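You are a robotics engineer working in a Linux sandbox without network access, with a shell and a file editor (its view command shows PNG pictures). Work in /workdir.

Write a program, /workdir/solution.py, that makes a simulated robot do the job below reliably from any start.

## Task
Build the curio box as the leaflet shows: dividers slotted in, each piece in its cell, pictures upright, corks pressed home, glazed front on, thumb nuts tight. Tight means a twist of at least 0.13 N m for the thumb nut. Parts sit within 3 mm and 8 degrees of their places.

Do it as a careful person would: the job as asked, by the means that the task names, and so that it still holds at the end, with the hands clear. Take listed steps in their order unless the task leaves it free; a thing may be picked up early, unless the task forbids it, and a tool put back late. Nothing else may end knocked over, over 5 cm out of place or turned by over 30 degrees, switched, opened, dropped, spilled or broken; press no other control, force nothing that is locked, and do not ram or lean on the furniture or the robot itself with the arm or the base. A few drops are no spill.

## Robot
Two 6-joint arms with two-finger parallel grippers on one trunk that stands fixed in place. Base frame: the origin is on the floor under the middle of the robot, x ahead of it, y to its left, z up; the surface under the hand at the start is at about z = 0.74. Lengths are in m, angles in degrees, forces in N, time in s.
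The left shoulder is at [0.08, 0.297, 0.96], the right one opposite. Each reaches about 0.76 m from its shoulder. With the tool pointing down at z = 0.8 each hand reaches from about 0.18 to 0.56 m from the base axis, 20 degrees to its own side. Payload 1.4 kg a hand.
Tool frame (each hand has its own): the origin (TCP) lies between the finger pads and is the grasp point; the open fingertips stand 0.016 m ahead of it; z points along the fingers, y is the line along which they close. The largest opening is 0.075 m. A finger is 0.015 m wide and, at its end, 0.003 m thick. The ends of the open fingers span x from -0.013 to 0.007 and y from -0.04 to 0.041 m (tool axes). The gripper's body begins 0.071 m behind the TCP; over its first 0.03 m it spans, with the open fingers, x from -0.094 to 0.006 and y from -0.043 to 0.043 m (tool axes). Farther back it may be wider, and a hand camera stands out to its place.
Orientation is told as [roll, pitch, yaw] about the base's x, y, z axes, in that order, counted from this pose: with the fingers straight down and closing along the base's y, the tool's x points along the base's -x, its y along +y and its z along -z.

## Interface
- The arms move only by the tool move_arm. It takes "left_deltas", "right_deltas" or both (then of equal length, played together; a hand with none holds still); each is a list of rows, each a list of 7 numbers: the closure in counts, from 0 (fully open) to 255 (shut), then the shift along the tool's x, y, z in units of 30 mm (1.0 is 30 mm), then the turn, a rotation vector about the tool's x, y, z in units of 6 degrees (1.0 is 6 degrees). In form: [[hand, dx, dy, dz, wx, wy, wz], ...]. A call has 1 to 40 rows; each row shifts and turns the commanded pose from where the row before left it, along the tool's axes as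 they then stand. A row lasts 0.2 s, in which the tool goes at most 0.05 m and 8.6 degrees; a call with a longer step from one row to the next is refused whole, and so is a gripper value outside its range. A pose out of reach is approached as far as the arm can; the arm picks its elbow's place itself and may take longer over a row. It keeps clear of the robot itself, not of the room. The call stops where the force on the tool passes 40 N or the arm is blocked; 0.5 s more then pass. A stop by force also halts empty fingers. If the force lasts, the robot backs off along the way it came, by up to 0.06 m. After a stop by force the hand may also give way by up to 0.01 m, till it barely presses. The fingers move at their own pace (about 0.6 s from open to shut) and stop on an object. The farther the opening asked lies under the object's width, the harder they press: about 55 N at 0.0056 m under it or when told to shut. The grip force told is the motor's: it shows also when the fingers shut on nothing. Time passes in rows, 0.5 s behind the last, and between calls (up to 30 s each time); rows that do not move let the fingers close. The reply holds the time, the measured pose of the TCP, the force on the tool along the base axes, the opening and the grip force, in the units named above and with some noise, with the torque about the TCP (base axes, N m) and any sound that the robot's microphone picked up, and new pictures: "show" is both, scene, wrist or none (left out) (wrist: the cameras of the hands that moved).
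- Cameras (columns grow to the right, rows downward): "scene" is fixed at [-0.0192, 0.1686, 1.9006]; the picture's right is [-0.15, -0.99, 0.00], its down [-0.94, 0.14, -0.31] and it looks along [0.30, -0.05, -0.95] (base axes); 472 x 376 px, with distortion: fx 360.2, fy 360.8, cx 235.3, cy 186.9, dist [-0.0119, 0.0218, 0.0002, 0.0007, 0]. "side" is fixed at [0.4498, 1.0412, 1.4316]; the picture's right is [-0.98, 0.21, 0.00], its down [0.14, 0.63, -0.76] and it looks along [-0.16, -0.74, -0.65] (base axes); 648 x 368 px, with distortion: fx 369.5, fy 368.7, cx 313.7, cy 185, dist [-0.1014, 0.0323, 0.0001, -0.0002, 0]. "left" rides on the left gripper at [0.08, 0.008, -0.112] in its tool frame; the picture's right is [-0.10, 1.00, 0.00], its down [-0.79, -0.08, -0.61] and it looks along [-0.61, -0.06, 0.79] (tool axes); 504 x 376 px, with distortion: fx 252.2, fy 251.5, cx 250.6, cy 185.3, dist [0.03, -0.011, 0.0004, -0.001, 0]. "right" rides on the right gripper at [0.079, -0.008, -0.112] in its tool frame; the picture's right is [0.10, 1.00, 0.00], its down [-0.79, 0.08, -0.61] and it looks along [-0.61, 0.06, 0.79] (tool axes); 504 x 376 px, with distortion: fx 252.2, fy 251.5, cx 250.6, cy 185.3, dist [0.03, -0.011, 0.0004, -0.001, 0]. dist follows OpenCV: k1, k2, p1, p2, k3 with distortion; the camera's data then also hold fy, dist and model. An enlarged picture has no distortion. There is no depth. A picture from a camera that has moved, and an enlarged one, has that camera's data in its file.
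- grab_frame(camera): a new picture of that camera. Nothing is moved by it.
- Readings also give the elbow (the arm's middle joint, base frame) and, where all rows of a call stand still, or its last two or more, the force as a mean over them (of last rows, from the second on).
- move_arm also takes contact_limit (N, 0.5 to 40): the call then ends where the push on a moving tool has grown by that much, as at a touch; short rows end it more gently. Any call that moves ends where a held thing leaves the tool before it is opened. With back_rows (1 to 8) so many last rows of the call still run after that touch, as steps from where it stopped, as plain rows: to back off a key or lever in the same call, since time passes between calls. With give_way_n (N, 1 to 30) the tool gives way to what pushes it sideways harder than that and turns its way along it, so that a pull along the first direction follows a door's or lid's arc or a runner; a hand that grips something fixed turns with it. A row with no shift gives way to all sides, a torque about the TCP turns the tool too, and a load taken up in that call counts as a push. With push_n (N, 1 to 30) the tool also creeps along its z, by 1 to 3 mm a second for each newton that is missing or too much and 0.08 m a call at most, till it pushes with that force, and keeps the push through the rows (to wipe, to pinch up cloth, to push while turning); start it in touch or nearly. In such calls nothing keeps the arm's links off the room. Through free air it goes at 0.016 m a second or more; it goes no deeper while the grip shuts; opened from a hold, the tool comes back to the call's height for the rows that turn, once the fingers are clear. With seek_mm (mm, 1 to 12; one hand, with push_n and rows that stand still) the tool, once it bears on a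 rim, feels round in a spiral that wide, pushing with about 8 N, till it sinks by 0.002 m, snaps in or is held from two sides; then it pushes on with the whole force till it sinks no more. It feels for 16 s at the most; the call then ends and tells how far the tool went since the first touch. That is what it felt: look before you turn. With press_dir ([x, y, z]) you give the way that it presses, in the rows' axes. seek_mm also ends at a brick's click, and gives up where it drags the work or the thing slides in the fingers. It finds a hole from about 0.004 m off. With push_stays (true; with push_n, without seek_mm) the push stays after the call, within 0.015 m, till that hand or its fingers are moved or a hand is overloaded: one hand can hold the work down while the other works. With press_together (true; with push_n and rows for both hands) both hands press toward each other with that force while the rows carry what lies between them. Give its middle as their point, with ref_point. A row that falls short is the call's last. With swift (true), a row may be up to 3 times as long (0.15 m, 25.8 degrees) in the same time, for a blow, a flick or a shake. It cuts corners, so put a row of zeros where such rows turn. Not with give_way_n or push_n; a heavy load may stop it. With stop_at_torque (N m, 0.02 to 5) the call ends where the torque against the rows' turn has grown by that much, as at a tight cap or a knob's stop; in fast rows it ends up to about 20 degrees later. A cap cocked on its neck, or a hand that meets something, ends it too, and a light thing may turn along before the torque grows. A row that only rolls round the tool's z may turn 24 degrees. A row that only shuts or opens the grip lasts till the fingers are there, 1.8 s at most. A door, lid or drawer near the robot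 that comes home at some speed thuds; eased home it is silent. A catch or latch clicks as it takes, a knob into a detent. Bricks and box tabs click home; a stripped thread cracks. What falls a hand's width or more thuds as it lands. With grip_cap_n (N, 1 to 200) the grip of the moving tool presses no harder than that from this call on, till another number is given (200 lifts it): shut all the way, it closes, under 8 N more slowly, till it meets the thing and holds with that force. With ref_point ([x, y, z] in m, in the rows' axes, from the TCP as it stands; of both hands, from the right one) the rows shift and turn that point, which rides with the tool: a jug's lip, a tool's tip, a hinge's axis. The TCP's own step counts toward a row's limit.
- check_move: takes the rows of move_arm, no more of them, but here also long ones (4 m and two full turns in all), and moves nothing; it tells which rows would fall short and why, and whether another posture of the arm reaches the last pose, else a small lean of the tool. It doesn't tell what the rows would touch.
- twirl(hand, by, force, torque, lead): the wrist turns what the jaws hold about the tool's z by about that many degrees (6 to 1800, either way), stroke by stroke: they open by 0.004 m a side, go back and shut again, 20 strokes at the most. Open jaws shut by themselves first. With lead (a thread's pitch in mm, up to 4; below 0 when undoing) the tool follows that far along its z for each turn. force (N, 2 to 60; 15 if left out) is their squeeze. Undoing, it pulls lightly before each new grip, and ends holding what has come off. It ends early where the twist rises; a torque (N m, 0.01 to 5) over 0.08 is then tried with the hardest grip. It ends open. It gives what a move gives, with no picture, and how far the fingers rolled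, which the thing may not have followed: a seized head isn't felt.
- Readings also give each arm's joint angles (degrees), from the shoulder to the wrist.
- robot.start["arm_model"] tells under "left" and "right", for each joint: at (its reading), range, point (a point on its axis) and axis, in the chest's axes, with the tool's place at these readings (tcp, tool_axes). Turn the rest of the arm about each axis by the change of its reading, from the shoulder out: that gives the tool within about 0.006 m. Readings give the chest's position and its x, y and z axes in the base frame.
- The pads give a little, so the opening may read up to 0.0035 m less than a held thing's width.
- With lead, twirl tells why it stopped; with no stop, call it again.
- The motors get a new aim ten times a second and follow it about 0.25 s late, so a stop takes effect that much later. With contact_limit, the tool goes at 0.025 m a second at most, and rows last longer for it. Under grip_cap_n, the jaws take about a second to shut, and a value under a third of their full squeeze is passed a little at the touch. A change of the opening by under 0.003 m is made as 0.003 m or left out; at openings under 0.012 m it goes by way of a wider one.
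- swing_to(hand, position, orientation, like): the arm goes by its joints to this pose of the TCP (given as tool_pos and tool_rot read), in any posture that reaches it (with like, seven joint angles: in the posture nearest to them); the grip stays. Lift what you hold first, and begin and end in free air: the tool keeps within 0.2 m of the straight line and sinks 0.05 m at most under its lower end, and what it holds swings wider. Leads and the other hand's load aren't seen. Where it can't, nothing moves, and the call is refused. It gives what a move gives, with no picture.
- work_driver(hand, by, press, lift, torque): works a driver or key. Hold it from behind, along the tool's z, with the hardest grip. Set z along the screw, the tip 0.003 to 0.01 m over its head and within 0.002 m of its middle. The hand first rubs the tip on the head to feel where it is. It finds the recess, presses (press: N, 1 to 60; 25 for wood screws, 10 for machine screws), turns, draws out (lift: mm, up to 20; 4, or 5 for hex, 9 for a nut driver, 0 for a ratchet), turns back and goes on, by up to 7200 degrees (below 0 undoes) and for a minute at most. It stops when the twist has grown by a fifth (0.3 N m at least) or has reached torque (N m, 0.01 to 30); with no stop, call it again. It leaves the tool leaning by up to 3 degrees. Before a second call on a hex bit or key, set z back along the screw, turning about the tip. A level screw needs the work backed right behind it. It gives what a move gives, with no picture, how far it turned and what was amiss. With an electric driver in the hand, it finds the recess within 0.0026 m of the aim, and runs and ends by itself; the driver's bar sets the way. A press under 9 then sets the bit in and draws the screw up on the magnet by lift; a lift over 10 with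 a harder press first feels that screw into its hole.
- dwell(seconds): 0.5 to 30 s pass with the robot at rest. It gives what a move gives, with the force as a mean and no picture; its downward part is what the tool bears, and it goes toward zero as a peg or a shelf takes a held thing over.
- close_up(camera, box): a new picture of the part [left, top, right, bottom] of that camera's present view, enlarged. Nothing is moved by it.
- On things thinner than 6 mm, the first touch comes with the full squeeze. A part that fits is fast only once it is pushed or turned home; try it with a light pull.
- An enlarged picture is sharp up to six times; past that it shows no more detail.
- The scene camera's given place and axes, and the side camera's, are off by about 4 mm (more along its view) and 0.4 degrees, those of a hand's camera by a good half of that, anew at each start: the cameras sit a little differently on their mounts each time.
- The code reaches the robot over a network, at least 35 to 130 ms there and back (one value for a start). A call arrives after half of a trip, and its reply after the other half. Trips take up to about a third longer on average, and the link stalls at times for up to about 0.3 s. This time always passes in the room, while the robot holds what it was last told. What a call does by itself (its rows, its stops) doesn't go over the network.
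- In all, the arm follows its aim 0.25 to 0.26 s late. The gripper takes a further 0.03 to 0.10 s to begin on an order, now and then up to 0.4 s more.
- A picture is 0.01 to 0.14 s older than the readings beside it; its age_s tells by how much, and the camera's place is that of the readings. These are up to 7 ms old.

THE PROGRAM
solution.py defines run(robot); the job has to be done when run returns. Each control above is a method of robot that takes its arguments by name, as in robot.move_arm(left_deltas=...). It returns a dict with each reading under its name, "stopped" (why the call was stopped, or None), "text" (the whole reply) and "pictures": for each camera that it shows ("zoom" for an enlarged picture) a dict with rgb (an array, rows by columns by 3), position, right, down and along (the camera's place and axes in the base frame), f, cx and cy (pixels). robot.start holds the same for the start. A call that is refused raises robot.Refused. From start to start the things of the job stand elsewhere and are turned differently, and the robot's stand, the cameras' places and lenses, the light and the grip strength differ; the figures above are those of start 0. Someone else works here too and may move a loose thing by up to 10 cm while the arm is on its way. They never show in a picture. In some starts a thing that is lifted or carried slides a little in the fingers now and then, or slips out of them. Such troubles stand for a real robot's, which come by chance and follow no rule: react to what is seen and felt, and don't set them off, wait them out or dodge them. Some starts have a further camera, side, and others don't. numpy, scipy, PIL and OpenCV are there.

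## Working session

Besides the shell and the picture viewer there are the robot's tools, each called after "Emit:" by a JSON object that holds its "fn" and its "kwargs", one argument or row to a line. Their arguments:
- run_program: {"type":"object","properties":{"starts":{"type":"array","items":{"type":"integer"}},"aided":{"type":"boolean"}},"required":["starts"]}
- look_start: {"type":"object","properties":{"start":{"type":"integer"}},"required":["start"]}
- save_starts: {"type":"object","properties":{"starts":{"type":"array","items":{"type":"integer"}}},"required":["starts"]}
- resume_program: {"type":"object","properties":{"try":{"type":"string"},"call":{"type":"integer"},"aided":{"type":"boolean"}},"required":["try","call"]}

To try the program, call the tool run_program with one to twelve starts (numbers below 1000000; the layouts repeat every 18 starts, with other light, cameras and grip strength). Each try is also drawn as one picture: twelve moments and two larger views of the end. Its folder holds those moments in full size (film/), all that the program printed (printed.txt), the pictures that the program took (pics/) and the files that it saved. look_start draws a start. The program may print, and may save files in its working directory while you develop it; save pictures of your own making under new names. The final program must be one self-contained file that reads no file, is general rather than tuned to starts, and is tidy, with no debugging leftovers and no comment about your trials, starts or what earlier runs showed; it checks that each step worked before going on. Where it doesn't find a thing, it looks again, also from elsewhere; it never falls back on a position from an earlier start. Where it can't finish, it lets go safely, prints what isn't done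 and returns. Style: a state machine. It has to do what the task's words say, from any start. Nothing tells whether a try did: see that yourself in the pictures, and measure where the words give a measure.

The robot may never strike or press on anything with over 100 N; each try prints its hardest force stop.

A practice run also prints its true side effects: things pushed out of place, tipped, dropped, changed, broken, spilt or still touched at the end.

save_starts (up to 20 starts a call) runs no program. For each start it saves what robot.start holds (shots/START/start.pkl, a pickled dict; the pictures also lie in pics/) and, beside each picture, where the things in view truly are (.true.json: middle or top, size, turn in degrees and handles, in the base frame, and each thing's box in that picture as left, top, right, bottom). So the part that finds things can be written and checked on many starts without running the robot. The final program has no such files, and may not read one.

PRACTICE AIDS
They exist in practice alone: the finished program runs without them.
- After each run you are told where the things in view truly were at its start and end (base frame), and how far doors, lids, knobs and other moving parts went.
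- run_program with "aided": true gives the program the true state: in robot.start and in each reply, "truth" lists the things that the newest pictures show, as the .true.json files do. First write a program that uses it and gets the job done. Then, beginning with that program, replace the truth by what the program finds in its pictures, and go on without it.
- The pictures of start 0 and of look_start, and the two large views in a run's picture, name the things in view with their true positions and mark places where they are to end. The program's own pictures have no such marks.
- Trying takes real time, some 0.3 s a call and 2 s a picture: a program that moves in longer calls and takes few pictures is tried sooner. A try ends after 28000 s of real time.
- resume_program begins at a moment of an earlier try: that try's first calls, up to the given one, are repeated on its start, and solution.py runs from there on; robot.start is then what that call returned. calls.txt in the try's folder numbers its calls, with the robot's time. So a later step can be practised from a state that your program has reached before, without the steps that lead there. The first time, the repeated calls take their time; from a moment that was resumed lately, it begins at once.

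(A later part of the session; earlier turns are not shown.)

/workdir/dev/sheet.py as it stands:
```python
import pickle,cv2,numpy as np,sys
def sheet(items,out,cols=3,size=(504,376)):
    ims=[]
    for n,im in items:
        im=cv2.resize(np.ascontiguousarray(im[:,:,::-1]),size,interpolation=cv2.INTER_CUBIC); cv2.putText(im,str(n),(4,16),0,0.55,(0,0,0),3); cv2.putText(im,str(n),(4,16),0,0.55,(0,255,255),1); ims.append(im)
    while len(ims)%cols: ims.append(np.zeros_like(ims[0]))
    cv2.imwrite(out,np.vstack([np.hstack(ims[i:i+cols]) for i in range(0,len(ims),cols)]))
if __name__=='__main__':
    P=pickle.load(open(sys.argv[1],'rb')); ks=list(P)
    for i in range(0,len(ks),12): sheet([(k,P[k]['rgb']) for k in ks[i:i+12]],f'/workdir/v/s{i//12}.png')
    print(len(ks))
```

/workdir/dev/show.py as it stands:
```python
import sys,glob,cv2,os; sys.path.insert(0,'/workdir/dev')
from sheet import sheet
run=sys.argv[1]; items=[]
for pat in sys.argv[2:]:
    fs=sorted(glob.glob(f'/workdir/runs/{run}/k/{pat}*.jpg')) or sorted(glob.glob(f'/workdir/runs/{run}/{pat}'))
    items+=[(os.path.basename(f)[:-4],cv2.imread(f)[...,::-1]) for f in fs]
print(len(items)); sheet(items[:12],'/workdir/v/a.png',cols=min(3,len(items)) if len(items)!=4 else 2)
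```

```bash
cd /workdir && grep -v -e kept -e "head pan" runs/051_start81/log.txt | cut -c1-260 | awk '/^calibrated/{f=1} f' | grep -v -e "  large" -e "  look" | head -150
```

```text
calibrated [1.4 1.9 0.0 | 0.0 0.0 -0.1] [-2.4 -6.4 -1.6 -15.8 -31.5 -9.8 0.5 0.4 5.8 -6.5 -3.2 0.8 2.1 0.3 -1.2 1.8 6.3 -4.4 3.2 1.7] [7.3 2.7 8.2 16.9 3.3 -18.0 0.6 0.4 4.9 8.9 -1.8 5.6 -8.5 -15.3 -0.7 -1.9 -3.1 -0.4 2.8 1.6]
== choose long divider call 46 t 93 cpu 11 mem 233
  route [672.1 -315.9] None
  shift (8.71 [0.0 0.0 0.0 | 0.0 0.0 -44.0] -7.00)
== approach short divider call 47 t 93 cpu 17 mem 233
  rack (0.85) 270 [3.0 -1.8 0.0 | 0.0 0.0 0.3] home [3.0 -1.8 0.0 | 0.0 0.0 0.3]
  hover 0.89 62 [-0.0 -0.3 0.1 | 0.0 0.0 -0.2]
== shift short divider call 50 t 106 cpu 17 mem 233
  at grip [0.5 -0.7 -1.2 | 0.2 0.2 -0.0] [0.5 0.1 -0.4]
  shut 2.00 52.10 [0.5 0.9 -1.1 | -0.2 0.2 0.2] [3.0 0.2 1.6]
  rack truth (([671.0 -317.0 22.0] 0) ([626.0 -242.0 22.0] 0) ([648.0 -401.0 22.0] 0) ([602.0 -326.0 23.0] 6))
  shifted [-2.9 -6.4 -5.1 | 1.4 -0.3 -0.1] [7.9 0.0 5.8] 2.00 (([674.0 -336.0 22.0] 0) ([684.0 -251.0 22.0] 0) ([605.0 -390.0 22.0] 0) ([616.0 -302.0 31.0] 8))
  rack (0.31 0.77) 252 [-0.8 -2.7 -0.0 | -0.0 -0.0 7.7] home [1.7 4.5 -0.0 | -0.0 -0.0 -36.5]
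  rack truth (([674.0 -336.0 22.0] 0) ([684.0 -251.0 22.0] 0) ([605.0 -390.0 22.0] 0) ([596.0 -285.0 9.0] 118))
== choose short divider call 68 t 124 cpu 17 mem 233
  route [673.0 -337.9] None
  shift (3.79 [0.0 0.0 0.0 | 0.0 0.0 -44.0] 0.00)
== approach short divider call 69 t 124 cpu 22 mem 233
  rack (0.57) 398 [-0.7 0.2 0.0 | 0.0 0.0 -0.4] home [1.3 5.1 0.0 | 0.0 0.0 -36.9]
  hover 0.89 84 [-0.0 -0.0 0.2 | -0.0 0.0 0.1]
== shift short divider call 72 t 133 cpu 22 mem 233
  at grip [-0.3 0.3 0.4 | -0.2 -0.1 0.1] [-6.8 4.4 0.3]
  shut 2.40 51.40 [-0.1 -0.6 0.4 | 0.1 -0.2 -0.1] [2.7 -1.8 -0.4]
  rack truth (([674.0 -336.0 22.0] 0) ([684.0 -251.0 22.0] 0) ([605.0 -390.0 23.0] 0) ([596.0 -285.0 9.0] 118))
  shifted [-1.1 -1.4 0.8 | 0.4 -0.0 -0.4] [4.2 -1.2 -0.6] 2.40 (([667.0 -337.0 22.0] 0) ([685.0 -253.0 22.0] 0) ([593.0 -384.0 24.0] 0) ([589.0 -280.0 9.0] 115))
  rack (0.50 0.51) 339 [-1.2 -1.0 0.0 | 0.0 0.0 1.2] home [-1.2 2.4 0.0 | 0.0 0.0 -42.9]
  rack truth (([667.0 -337.0 22.0] 0) ([685.0 -253.0 22.0] 0) ([593.0 -384.0 22.0] 0) ([589.0 -280.0 9.0] 115))
== choose short divider call 89 t 147 cpu 23 mem 233
  route [668.5 -338.6] (7.66 insert right 48.00 40.42 -4.00 [479.7 41.0])
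== approach long divider call 90 t 147 cpu 23 mem 233
  rack (0.57) 437 [-0.2 -2.1 0.0 | -0.0 -0.0 0.6] home [-2.8 1.0 0.0 | -0.0 -0.0 -42.4]
  hover 0.98 132 [0.0 0.1 0.0 | -0.0 -0.0 -0.1]
== grip long divider call 93 t 151 cpu 24 mem 233
  at grip [0.6 0.4 -0.6 | -0.1 -0.0 0.0] [0.0 0.4 -0.4]
  shut 2.00 51.60 [0.3 0.3 -0.3 | -0.0 -0.1 -0.1] [2.3 -1.2 0.4]
  rack (0.35 0.35) 260 [-1.4 0.7 0.0 | -0.0 -0.0 -0.6] home [-3.3 2.5 0.0 | -0.0 -0.0 -43.0]
== insert long divider call 102 t 160 cpu 24 mem 233
  over [-0.1 0.1 0.0 | -0.0 -0.0 0.0] (0.80 486)
helper 50 0.93
== check long divider call 152 t 195 cpu 30 mem 233
  offset 0.86 125 [-0.0 0.1 1.0 | 0.0 0.3 0.1] (0.82 595)
  true ([0.0 -0.0 24.0] tilt 0 yaw 0.00 (0.75 0.78) case [-0.0 1.3 0.0 | 0.0 0.0 -0.6])
== choose long divider call 153 t 195 cpu 30 mem 233
  route [684.4 -251.7] (9.26 insert right 40.00 39.57 -4.00 [482.3 105.0])
  route [593.7 -383.6] (5.49 insert right 40.00 39.57 -0.00 [482.3 105.0])
  route [610.8 -298.2] (5.16 insert right 40.00 39.57 -0.00 [482.3 105.0])
== approach short divider call 154 t 195 cpu 31 mem 233
  rack (0.54 0.54) 293 [0.7 1.6 -0.0 | 0.0 -0.0 -0.1] home [-1.2 1.8 -0.0 | 0.0 -0.0 -42.5]
  hover 0.37 71 [0.0 -1.2 0.0 | 0.0 0.0 0.1]
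  rack (0.51 0.51) 347 [-0.9 1.1 0.0 | 0.0 0.0 0.5] home [-1.1 3.2 0.0 | 0.0 0.0 -42.0]
  hover 0.16 83 [-0.0 8.1 0.3 | -0.0 0.0 -1.3]
== survey short divider call 161 t 208 cpu 32 mem 233
find_case 0.82 0.69 [0.3 -1.8 -0.0 | -0.0 0.0 1.0] [-0.0 0.0 -0.0 | -0.0 0.0 -0.0]
assign 15 () [0.8 0.8 0.9]
== choose short divider call 173 t 213 cpu 36 mem 245
  route [614.0 -297.5] (5.16 insert right 40.00 39.57 -0.00 [482.4 105.0])
  route [596.0 -382.7] (5.48 insert right 40.00 39.57 -0.00 [482.4 105.0])
  route [688.0 -251.8] (10.71 insert right 40.00 39.57 -4.00 [482.4 105.0])
== approach short divider call 174 t 213 cpu 37 mem 245
  rack (0.53 0.53) 292 [3.5 -0.1 -0.0 | 0.0 -0.0 0.4] home [-0.2 1.5 -0.0 | 0.0 -0.0 -42.5]
  hover 0.37 70 [-0.0 -1.5 0.0 | 0.0 0.0 0.1]
  rack (0.47 0.47) 398 [0.0 -0.2 0.0 | 0.0 -0.0 0.5] home [-0.4 1.3 0.0 | 0.0 -0.0 -42.1]
  hover 0.29 68 [0.0 2.8 0.1 | -0.0 0.0 -0.4]
== survey short divider call 180 t 229 cpu 38 mem 245
find_case 0.82 0.69 [0.3 -1.8 -0.0 | -0.0 0.0 0.0] [-0.0 -0.0 -0.0 | -0.0 0.0 0.0]
assign 15 () [0.8 0.8 0.9]
== choose short divider call 192 t 233 cpu 42 mem 245
  route [614.0 -297.5] (5.15 insert right 40.00 39.57 0.00 [482.4 105.0])
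  route [595.9 -382.6] (5.47 insert right 40.00 39.57 -0.00 [482.4 105.0])
  route [688.1 -251.9] (10.61 insert right 40.00 39.57 -4.00 [482.4 105.0])
== approach short divider call 193 t 233 cpu 43 mem 245
  rack (0.57) 280 [3.4 -0.2 -0.0 | 0.0 -0.0 0.6] home [-0.4 1.5 -0.0 | 0.0 -0.0 -42.5]
  hover 0.31 84 [0.0 3.6 -0.0 | -0.0 0.0 0.2]
  rack (0.34 0.35) 317 [-1.0 -0.0 0.0 | 0.0 0.0 0.3] home [-1.1 2.2 0.0 | 0.0 -0.0 -42.2]
== survey short divider call 199 t 250 cpu 43 mem 245
find_case 0.82 0.69 [0.3 -1.8 -0.0 | -0.0 0.0 0.0] [-0.0 -0.0 -0.0 | -0.0 0.0 0.0]
assign 15 () [0.8 0.8 0.9]
== choose short divider call 211 t 254 cpu 47 mem 245
  route [613.8 -297.8] (5.17 insert right 40.00 39.57 -0.00 [482.4 105.0])
  route [596.5 -383.1] (5.52 insert right 40.00 39.57 -0.00 [482.4 105.0])
  route [687.5 -251.4] (13.74 insert right 40.00 53.87 -4.00 [482.4 105.0])
== approach short divider call 212 t 254 cpu 48 mem 245
  rack (0.56) 304 [-3.1 -0.5 0.0 | 0.0 0.0 0.0] home [-5.4 5.7 0.0 | 0.0 -0.0 -42.4]
  hover 0.33 70 [-0.0 -1.1 0.0 | 0.0 0.0 0.1]
  rack (0.61) 272 [5.7 -1.1 -0.0 | 0.0 -0.0 0.1] home [-1.9 1.0 -0.0 | 0.0 -0.0 -42.3]
  hover 0.36 84 [0.0 -3.4 -0.0 | 0.0 -0.0 0.0]
== survey short divider call 218 t 269 cpu 49 mem 245
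find_case 0.82 0.70 [0.3 -1.8 -0.0 | -0.0 0.0 -0.0] [0.0 0.0 -0.0 | -0.0 0.0 -0.0]
assign 15 () [0.8 0.8 0.9]
== choose short divider call 230 t 273 cpu 52 mem 245
  route [613.7 -297.8] (5.18 insert right 40.00 39.57 -0.00 [482.4 105.0])
  route [596.7 -383.2] (5.53 insert right 40.00 39.57 -0.00 [482.4 105.0])
  route [687.3 -251.3] (13.77 insert right 40.00 53.87 -4.00 [482.4 105.0])
== approach short divider call 231 t 273 cpu 54 mem 245
  rack (0.54 0.54) 291 [1.5 -0.4 0.0 | -0.0 -0.0 -0.1] home [-1.9 2.7 0.0 | -0.0 -0.0 -42.4]
  hover 0.48 52 [0.0 3.8 -0.0 | -0.0 0.0 0.1]
== grip short divider call 234 t 285 cpu 54 mem 245
  at grip [-1.1 -1.4 -1.3 | 0.1 -0.0 -0.2] [-0.3 -0.2 0.1]
  shut 0.00 36.30 [-0.6 -0.5 0.0 | 0.0 -0.0 -0.3] [-0.7 -0.1 -0.6]
TROUBLE short divider the jaws haven't shut on it
== recover short divider call 243 t 293 cpu 54 mem 245
== survey short divider call 245 t 299 cpu 54 mem 245
find_case 0.82 0.69 [0.3 -1.8 -0.0 | -0.0 0.0 0.0] [-0.0 -0.0 -0.0 | -0.0 0.0 0.0]
assign 15 () [0.8 0.8 0.9]
== choose short divider call 256 t 299 cpu 58 mem 245
  route [613.9 -299.9] (5.19 insert right 40.00 39.57 -0.00 [482.4 105.0])
  route [593.6 -383.1] (5.49 insert right 40.00 39.57 -0.00 [482.4 105.0])
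  route [684.4 -251.4] (9.19 insert right 40.00 39.57 -4.00 [482.4 105.0])
== approach short divider call 257 t 299 cpu 59 mem 245
  rack (0.53 0.53) 295 [3.5 2.3 0.0 | 0.0 -0.0 -0.2] home [0.9 0.4 0.0 | 0.0 -0.0 -42.6]
  hover 0.42 62 [-0.0 1.4 -0.0 | -0.0 -0.0 -0.0]
== grip short divider call 260 t 310 cpu 59 mem 245
  at grip [0.0 1.0 0.3 | 0.1 0.1 -0.1] [0.4 -0.4 0.6]
  shut 0.00 39.80 [1.8 1.7 1.2 | -0.2 0.1 0.2] [-2.4 1.4 0.9]
TROUBLE short divider the jaws haven't shut on it
== recover short divider call 264 t 315 cpu 59 mem 245
== survey short divider call 266 t 320 cpu 59 mem 245
find_case 0.82 0.70 [0.3 -1.8 -0.0 | -0.0 0.0 -0.0] [0.0 0.0 -0.0 | -0.0 0.0 -0.0]
assign 15 () [0.8 0.8 0.9]
== choose short divider call 277 t 320 cpu 63 mem 245
  route [615.1 -300.7] (5.19 insert right 40.00 39.57 -0.00 [482.4 105.0])
  route [593.4 -383.0] (5.47 insert right 40.00 39.57 -0.00 [482.4 105.0])
  route [684.6 -251.5] (9.12 insert right 40.00 39.57 -4.00 [482.4 105.0])
== approach short divider call 278 t 320 cpu 65 mem 245
  rack (0.66) 276 [0.6 1.9 0.0 | -0.0 -0.0 0.2] home [-1.5 2.0 0.0 | -0.0 -0.0 -42.4]
  hover 0.56 45 [0.0 -0.4 0.0 | 0.0 -0.0 -0.1]
== grip short divider call 281 t 332 cpu 65 mem 245
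  at grip [1.0 0.3 0.9 | -0.1 0.2 0.0] [-0.5 0.4 0.2]
  shut 0.00 39.60 [-0.6 -0.6 -0.2 | 0.0 0.2 0.0] [-0.2 0.1 -1.3]
TROUBLE short divider the jaws haven't shut on it
== recover short divider call 289 t 340 cpu 65 mem 245
== survey short divider call 291 t 345 cpu 65 mem 245
find_case 0.82 0.70 [0.3 -1.8 -0.0 | -0.0 0.0 0.0] [-0.0 0.0 -0.0 | -0.0 0.0 0.0]
assign 15 () [0.8 0.8 0.9]
== choose short divider call 302 t 345 cpu 69 mem 245
  route [614.7 -300.5] (5.19 insert right 40.00 39.57 -0.00 [482.4 105.0])
  route [593.6 -383.1] (5.48 insert right 40.00 39.57 -0.00 [482.4 105.0])
  route [684.4 -251.4] (9.18 insert right 40.00 39.57 -4.00 [482.4 105.0])
== approach short divider call 303 t 345 cpu 70 mem 245
  rack (0.65) 280 [4.5 2.7 -0.0 | 0.0 0.0 -0.1] home [1.9 -0.1 -0.0 | 0.0 -0.0 -42.5]
  hover 0.50 50 [0.0 0.2 -0.0 | -0.0 -0.0 -0.0]
== grip short divider call 306 t 356 cpu 70 mem 245
  at grip [1.4 0.6 0.6 | 0.1 0.1 -0.3] [0.3 -0.7 0.1]
  shut 0.00 40.10 [1.5 1.5 0.4 | -0.2 0.2 -0.0] [-1.6 -0.4 0.8]
TROUBLE short divider the jaws haven't shut on it
== recover short divider call 315 t 365 cpu 70 mem 245
== survey short divider call 317 t 370 cpu 70 mem 245
find_case 0.82 0.70 [0.3 -1.8 0.0 | -0.0 0.0 0.0] [0.0 0.0 0.0 | -0.0 0.0 0.0]
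assign 15 () [0.8 0.8 0.9]
== choose short divider call 328 t 370 cpu 73 mem 245
```

```bash
cd /workdir && awk '$1>=47 && $1<=90' runs/051_start81/moves.txt; grep -H -A4 "== shift" runs/0[45]*_start*/log.txt | grep -e shifted | cut -c1-260 | tail -50
```

```text
48 r 1 c191 200 p [414.7 -111.2 99.9] lag [-1.0 2.4 -0.9] q [17.1 19.7 0.0 124.1 1.0 61.2 -5.8] F [-0.3 0.8 -0.2] w 18.4 0.0
49 r 22 c191  p [601.0 -297.5 91.4] lag [-0.9 -1.6 -2.0] q [-2.0 64.9 0.0 38.3 71.5 68.2 -98.8] F [-3.9 0.4 -0.7] w 18.4 0.0
51 r 2 c191  p [596.0 -302.4 72.9] lag [1.4 -0.6 0.4] q [-2.4 65.2 0.0 41.7 69.1 68.7 -99.6] F [9.4 0.6 -0.8] w 18.4 0.1
52 r 1 c191  p [599.1 -301.5 73.6] lag [-0.3 -1.5 -1.6] q [-2.3 65.3 0.0 41.5 68.6 68.7 -99.6] F [7.9 -0.9 -0.1] w 18.4 0.0
53 r 1 c191  p [595.6 -300.9 65.6] lag [2.0 -2.8 4.5] q [-2.3 65.3 0.0 43.4 67.5 68.4 -99.6] F [-5.6 -0.8 0.3] w 18.4 0.1
54 r 1 c191  p [597.9 -303.1 70.8] lag [1.3 -1.9 3.8] q [-2.6 65.1 0.0 42.6 67.8 68.4 -99.7] F [-8.9 1.2 -0.4] w 18.4 0.0
55 r 4 c191  p [599.9 -302.1 51.7] lag [-1.2 -2.0 -3.8] q [-2.4 65.4 0.0 46.4 63.0 68.4 -99.6] F [-4.4 0.5 1.0] w 18.4 0.1
56 r 1 c191  p [598.1 -303.0 45.1] lag [-1.5 -1.1 -3.3] q [-2.5 65.8 0.0 47.1 62.3 68.7 -99.6] F [0.5 0.1 -0.4] w 18.4 0.1
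57 r 1 c255 200 p [596.5 -303.2 44.8] lag [0.1 -0.9 -3.0] q [-2.5 66.1 0.0 46.5 63.1 68.7 -99.5] F [3.0 0.2 1.6] w 2.0 52.1
59 r 23 c255  p [629.8 -277.9 53.6] lag [-5.3 2.9 -6.6] q [2.3 66.5 0.0 44.9 48.4 78.7 -50.0] F [-10.2 -0.8 1.9] w 2.0 51.9
60 r 1 c255  p [629.8 -277.7 54.5] lag [-9.7 5.0 -12.7] q [2.3 65.7 0.0 46.3 47.2 78.8 -49.8] F [6.0 0.2 4.0] w 2.0 51.2
61 r 1 c255  p [629.6 -277.3 54.1] lag [-13.9 6.7 -18.1] q [2.4 65.3 0.0 47.2 46.4 78.9 -49.6] F [7.1 -0.9 5.0] w 2.0 51.5
62 r 1 c255  p [629.7 -277.7 53.7] lag [-18.3 8.9 -23.0] q [2.3 65.8 0.0 46.3 47.1 78.8 -49.2] F [7.9 0.0 5.8] w 2.0 52.2
64 r 1 c255  p [629.8 -278.4 54.1] lag [-5.6 3.4 -7.3] q [2.2 66.2 0.0 45.4 47.8 78.9 -49.3] F [-8.2 -0.6 0.1] w 2.0 51.7
65 r 1 c173  p [629.7 -278.7 53.0] lag [-5.5 3.7 -6.2] q [2.3 66.1 0.0 45.8 47.4 79.1 -49.3] F [0.6 -0.7 -0.3] w 24.0 0.0
66 r 9 c173  p [632.8 -278.4 117.2] lag [-0.8 -0.8 -3.3] q [2.2 66.3 0.0 30.9 61.7 78.9 -49.1] F [-3.2 0.2 0.0] w 24.0 0.0
70 r 1 c197 200 p [631.3 -278.2 114.0] lag [0.7 -1.0 -0.1] q [2.3 66.4 0.0 31.2 61.6 79.1 -49.1] F [-1.0 -0.9 -0.3] w 16.8 0.0
71 r 8 c197  p [598.3 -404.7 85.7] lag [0.9 1.1 1.2] q [-20.8 65.8 0.0 44.0 60.0 42.6 -76.5] F [-0.9 0.6 -0.1] w 16.8 0.0
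73 r 2 c197  p [600.7 -404.3 76.6] lag [-1.0 2.3 -3.1] q [-20.7 66.2 0.0 45.3 57.5 42.6 -76.5] F [-8.8 5.2 0.7] w 16.8 0.1
74 r 1 c197  p [598.0 -402.2 66.8] lag [0.2 1.6 0.7] q [-20.6 66.3 0.0 47.4 55.8 42.4 -76.1] F [3.0 -2.3 0.9] w 16.8 0.0
75 r 4 c197  p [600.4 -402.8 46.9] lag [-1.4 1.9 -4.3] q [-20.7 67.8 0.0 49.3 51.7 42.2 -76.0] F [0.4 0.2 0.3] w 16.8 0.1
76 r 1 c197  p [598.7 -402.1 40.3] lag [-0.9 1.4 -1.7] q [-20.6 68.6 0.0 49.0 51.8 42.3 -76.1] F [7.9 -4.8 -2.3] w 16.8 0.1
77 r 1 c197  p [597.6 -401.9 38.6] lag [0.3 0.9 1.3] q [-20.6 68.6 0.0 49.3 51.7 42.2 -76.1] F [-1.2 1.1 -0.8] w 16.8 0.1
78 r 1 c197  p [597.6 -402.3 39.1] lag [1.2 0.8 3.4] q [-20.7 68.4 0.0 49.6 51.5 42.2 -76.2] F [3.8 -1.9 -1.0] w 16.8 0.0
79 r 1 c197  p [598.8 -401.9 41.8] lag [1.0 0.3 3.0] q [-20.6 68.5 0.0 48.9 52.1 42.2 -76.1] F [-6.8 4.4 0.3] w 16.8 0.0
80 r 1 c255 200 p [599.5 -402.5 41.7] lag [0.3 0.9 3.1] q [-20.7 68.2 0.0 49.4 51.4 42.2 -76.1] F [2.7 -1.8 -0.4] w 2.4 51.4
82 r 7 c255  p [588.3 -396.4 44.0] lag [-3.9 0.7 -0.0] q [-20.2 58.0 0.0 70.2 32.6 43.7 -66.5] F [7.4 -4.7 -0.6] w 2.4 51.4
83 r 1 c255  p [586.3 -395.5 44.3] lag [-5.0 0.3 -0.3] q [-20.1 57.6 0.0 70.6 32.6 44.4 -65.2] F [4.2 -1.2 -0.6] w 2.4 52.2
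85 r 1 c255  p [586.4 -394.8 42.7] lag [-1.6 -0.6 1.5] q [-20.0 57.7 0.0 70.9 32.1 44.3 -65.2] F [-1.7 -0.5 0.7] w 2.4 51.9
86 r 1 c173  p [586.0 -394.9 42.6] lag [-1.2 -0.5 1.6] q [-20.0 57.6 0.0 71.0 32.0 44.3 -65.1] F [1.5 -0.9 -0.7] w 24.4 0.1
87 r 2 c173  p [585.0 -396.8 100.3] lag [1.1 1.7 2.5] q [-20.3 52.7 0.0 66.4 42.1 44.3 -65.3] F [6.9 -3.8 -0.9] w 24.4 0.1
runs/042_start17/log.txt-  shifted [-2.2 -2.3 -3.1 | 0.7 -0.2 -0.1] [2.2 -1.9 4.0] 2.40 (([654.0 -201.0 22.0] 0) ([640.0 -117.0 22.0] 0) ([603.0 -272.0 22.0] 0) ([588.0 -185.0 22.0] 0))
runs/042_start17/log.txt-  shifted [0.7 -1.2 1.5 | 0.2 0.0 -0.6] [2.8 -1.0 -0.8] 2.40 (([653.0 -202.0 22.0] 0) ([640.0 -117.0 22.0] 0) ([600.0 -271.0 22.0] 0) ([587.0 -184.0 23.0] 0))
runs/042_start17/log.txt-  shifted [1.1 -1.5 2.6 | -0.0 -0.4 -1.0] [8.4 0.0 0.0] 2.40 (([653.0 -202.0 22.0] 0) ([640.0 -117.0 22.0] 0) ([599.0 -271.0 22.0] 0) ([587.0 -184.0 23.0] 0))
runs/042_start4/log.txt-  shifted [2.5 0.3 -0.3 | 0.1 0.3 0.1] [4.4 -0.1 -1.7] 2.40 (([663.0 -191.0 38.0] 18) ([664.0 -104.0 31.0] 18) ([601.0 -251.0 31.0] 18) ([601.0 -164.0 24.0] 21))
runs/043_start19/log.txt-  shifted [0.8 3.7 0.4 | -0.9 0.2 0.4] [2.3 -2.0 -1.4] 2.30 (([660.0 -321.0 28.0] 11) ([674.0 -235.0 26.0] 8) ([589.0 -371.0 25.0] 11) ([602.0 -284.0 24.0] 13))
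runs/043_start21/log.txt-  shifted [1.5 0.0 0.6 | -0.0 0.2 0.3] [-2.5 1.4 2.0] 2.10 (([649.0 -339.0 22.0] 0) ([587.0 -276.0 22.0] 0) ([647.0 -424.0 22.0] 0) ([586.0 -364.0 23.0] 1))
runs/043_start22/log.txt-  shifted [4.2 2.0 -0.4 | -0.3 0.8 -0.0] [7.4 1.0 0.3] 2.20 (([696.0 -193.0 36.0] 17) ([704.0 -107.0 30.0] 17) ([629.0 -248.0 30.0] 17) ([637.0 -161.0 24.0] 20))
runs/043_start23/log.txt-  shifted [-0.3 -0.5 -0.3 | 0.2 0.1 -0.8] [5.8 -0.5 0.4] 2.50 (([643.0 -271.0 22.0] 0) ([639.0 -185.0 22.0] 0) ([583.0 -335.0 22.0] 0) ([579.0 -247.0 25.0] 0))
runs/043_start25/log.txt-  shifted [-1.5 -1.3 0.4 | -0.1 -0.6 -0.8] [1.7 0.1 0.3] 2.40 (([650.0 -146.0 22.0] 0) ([635.0 -61.0 22.0] 0) ([598.0 -217.0 22.0] 0) ([583.0 -130.0 24.0] 1))
runs/043_start27/log.txt-  shifted [-1.6 -1.7 -3.2 | 0.4 -0.1 -0.2] [-0.6 -0.4 1.9] 2.00 (([667.0 -336.0 22.0] 0) ([683.0 -252.0 22.0] 0) ([593.0 -383.0 22.0] 0) ([609.0 -296.0 28.0] 7))
runs/043_start27/log.txt-  shifted [0.2 -1.7 -1.1 | 0.3 -0.0 -0.1] [-2.6 0.3 0.0] 2.30 (([587.0 -378.0 24.0] 7))
runs/043_start30/log.txt-  shifted [0.4 -1.4 -1.0 | -0.4 -0.0 -2.3] [5.3 -0.2 0.2] 2.50 (([661.0 -231.0 22.0] 0) ([653.0 -146.0 22.0] 0) ([603.0 -297.0 22.0] 0) ([594.0 -209.0 25.0] 7))
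runs/043_start30/log.txt-  shifted [1.0 -0.1 0.2 | -0.8 0.1 -1.7] [2.1 -1.3 -0.3] 2.50 (([660.0 -232.0 22.0] 0) ([654.0 -146.0 22.0] 0) ([601.0 -297.0 22.0] 0) ([596.0 -209.0 23.0] 0))
runs/043_start34/log.txt-  shifted [-1.4 0.7 0.0 | 0.0 -0.3 0.1] [6.2 -0.1 0.9] 2.50 (([627.0 -307.0 22.0] 0) ([564.0 -248.0 22.0] 0) ([628.0 -394.0 22.0] 0) ([563.0 -335.0 24.0] 7))
runs/043_start35/log.txt-  shifted [-2.0 -1.0 -2.6 | -0.0 -0.2 -0.7] [-2.4 -1.3 1.0] 2.20 (([651.0 -203.0 22.0] 0) ([643.0 -118.0 22.0] 0) ([595.0 -270.0 22.0] 0) ([587.0 -182.0 23.0] 0))
runs/044_start37/log.txt-  shifted [2.5 -1.3 -0.4 | 0.7 0.6 0.4] [1.3 -3.4 1.1] 2.30 (([663.0 -331.0 30.0] 12) ([678.0 -245.0 26.0] 9) ([592.0 -380.0 26.0] 12) ([606.0 -294.0 23.0] 14))
runs/044_start39/log.txt-  shifted [1.5 0.3 -1.7 | 0.1 0.5 0.1] [4.0 0.3 0.4] 2.40 (([643.0 -340.0 22.0] 0) ([585.0 -275.0 22.0] 0) ([636.0 -426.0 22.0] 0) ([579.0 -362.0 24.0] 1))
runs/044_start50/log.txt-  shifted [-0.8 -2.0 -2.7 | 0.6 0.1 -0.2] [3.9 -0.2 0.9] 2.20 (([578.0 -293.0 22.0] 0) ([545.0 -212.0 22.0] 0) ([542.0 -372.0 22.0] 0) ([509.0 -290.0 27.0] 1))
runs/050_start57/log.txt-  shifted [-0.3 0.9 -2.8 | -0.1 0.1 0.5] [-0.5 2.3 2.1] 2.10 (([650.0 -337.0 22.0] 0) ([589.0 -274.0 22.0] 0) ([647.0 -423.0 22.0] 0) ([587.0 -362.0 23.0] 1))
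runs/050_start58/log.txt-  shifted [2.0 0.4 -0.4 | 0.2 0.6 0.1] [0.7 -1.7 1.1] 2.50 (([673.0 -207.0 37.0] 18) ([692.0 -123.0 30.0] 15) ([600.0 -253.0 30.0] 18) ([618.0 -168.0 24.0] 20))
runs/050_start58/log.txt-  shifted [1.6 -2.4 -1.1 | 0.4 0.1 -0.2] [1.8 -2.9 1.2] 2.50 (([630.0 -256.0 26.0] 1))
runs/050_start59/log.txt-  shifted [1.6 0.0 -0.8 | -0.5 0.3 -2.0] [-1.5 -0.2 0.1] 2.50 (([641.0 -268.0 22.0] 0) ([634.0 -182.0 22.0] 0) ([584.0 -334.0 22.0] 0) ([577.0 -247.0 23.0] 0))
runs/050_start61/log.txt-  shifted [-2.0 0.5 -0.2 | -0.4 -0.5 -1.4] [6.1 -0.5 0.5] 2.00 (([655.0 -148.0 22.0] 0) ([646.0 -63.0 22.0] 0) ([599.0 -216.0 22.0] 0) ([590.0 -128.0 24.0] 1))
runs/050_start66/log.txt-  shifted [-0.9 -1.2 -0.1 | 0.3 0.0 -0.5] [1.5 -0.5 -0.5] 2.60 (([660.0 -232.0 22.0] 0) ([655.0 -146.0 22.0] 0) ([600.0 -296.0 22.0] 0) ([594.0 -207.0 26.0] 8))
runs/050_start68/log.txt-  shifted [0.4 -0.4 0.5 | 0.3 0.3 0.2] [-3.5 -1.0 1.2] 2.30 (([597.0 -299.0 22.0] 0) ([584.0 -214.0 22.0] 0) ([544.0 -369.0 22.0] 0) ([531.0 -282.0 24.0] 0))
runs/051_start57/log.txt-  shifted [1.1 0.1 0.8 | 0.2 0.1 0.3] [5.5 2.7 0.1] 2.40 (([647.0 -333.0 22.0] 0) ([585.0 -272.0 22.0] 0) ([646.0 -419.0 22.0] 0) ([585.0 -360.0 27.0] 0))
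runs/051_start58/log.txt-  shifted [-0.1 -2.4 -1.8 | -0.3 0.0 -1.5] [-6.1 -3.8 1.7] 2.30 (([677.0 -205.0 37.0] 18) ([694.0 -120.0 30.0] 13) ([605.0 -253.0 30.0] 18) ([621.0 -168.0 23.0] 19))
runs/051_start58/log.txt-  shifted [1.8 -3.0 -0.8 | 0.4 -0.2 -0.5] [9.7 -3.9 0.3] 2.50 (([631.0 -254.0 23.0] 1))
runs/051_start73/log.txt-  shifted [1.5 -0.6 -0.1 | 0.2 0.4 0.5] [3.7 -1.2 1.0] 2.30 (([658.0 -339.0 28.0] 9) ([672.0 -253.0 26.0] 7) ([588.0 -390.0 26.0] 5) ([600.0 -303.0 23.0] 13))
runs/051_start81/log.txt-  shifted [-2.9 -6.4 -5.1 | 1.4 -0.3 -0.1] [7.9 0.0 5.8] 2.00 (([674.0 -336.0 22.0] 0) ([684.0 -251.0 22.0] 0) ([605.0 -390.0 22.0] 0) ([616.0 -302.0 31.0] 8))
runs/051_start81/log.txt-  shifted [-1.1 -1.4 0.8 | 0.4 -0.0 -0.4] [4.2 -1.2 -0.6] 2.40 (([667.0 -337.0 22.0] 0) ([685.0 -253.0 22.0] 0) ([593.0 -384.0 24.0] 0) ([589.0 -280.0 9.0] 115))
runs/051_start88/log.txt-  shifted [1.0 1.6 1.9 | -0.3 0.0 0.3] [0.0 1.2 -0.1] 2.40 (([624.0 -318.0 22.0] 0) ([561.0 -256.0 22.0] 0) ([622.0 -404.0 22.0] 0) ([558.0 -344.0 26.0] 8))
runs/051_start89/log.txt-  shifted [-0.2 -0.7 -2.2 | 0.1 0.1 -0.2] [0.5 -1.0 1.6] 2.40 (([564.0 -186.0 22.0] 0) ([504.0 -122.0 22.0] 0) ([559.0 -271.0 22.0] 0) ([498.0 -208.0 27.0] 1))
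runs/051_start89/log.txt-  shifted [1.4 1.3 0.7 | -0.3 -0.1 -0.4] [-8.0 -2.3 0.8] 2.00 (([547.0 -197.0 23.0] 1))
```

```bash
cd /workdir && ls runs/051_start81/k | head; ls runs/051_start81/film | head -20; python3 dev/show.py 051_start81 film/*00* 0067 006 008
```

```text
0072_rack.jpg
0072_rack.pkl
0088_rack.jpg
0088_rack.pkl
0093_rack.jpg
0093_rack.pkl
0102_rack.jpg
0102_rack.pkl
0158_hover.jpg
0158_hover.pkl
00_0s.png
01_40s.png
02_93s.png
03_125s.png
04_194s.png
05_233s.png
06_293s.png
07_345s.png
08_370s.png
09_393s.png
10_438s.png
11_481s.png
2
```

```bash
cd /workdir && python3 dev/show.py 051_start81 film/02* film/03* 0072 0088; grep -n "" runs/051_start81/calls.txt | sed -n 55,72p | cut -c1-150
```

```text
4
55:55 110.4 s move_arm
56:56 111.2 s move_arm
57:57 112.2 s move_arm
58:58 112.3 s grab_frame
59:59 117.5 s move_arm
60:60 118.3 s move_arm
61:61 119.0 s move_arm
62:62 119.9 s move_arm
63:63 120.0 s grab_frame
64:64 120.8 s move_arm
65:65 122.2 s move_arm
66:66 124.5 s move_arm
67:67 124.6 s grab_frame
68:68 124.9 s grab_frame
69:69 125.0 s grab_frame
70:70 131.0 s move_arm
71:71 133.2 s move_arm
72:72 133.3 s grab_frame
```

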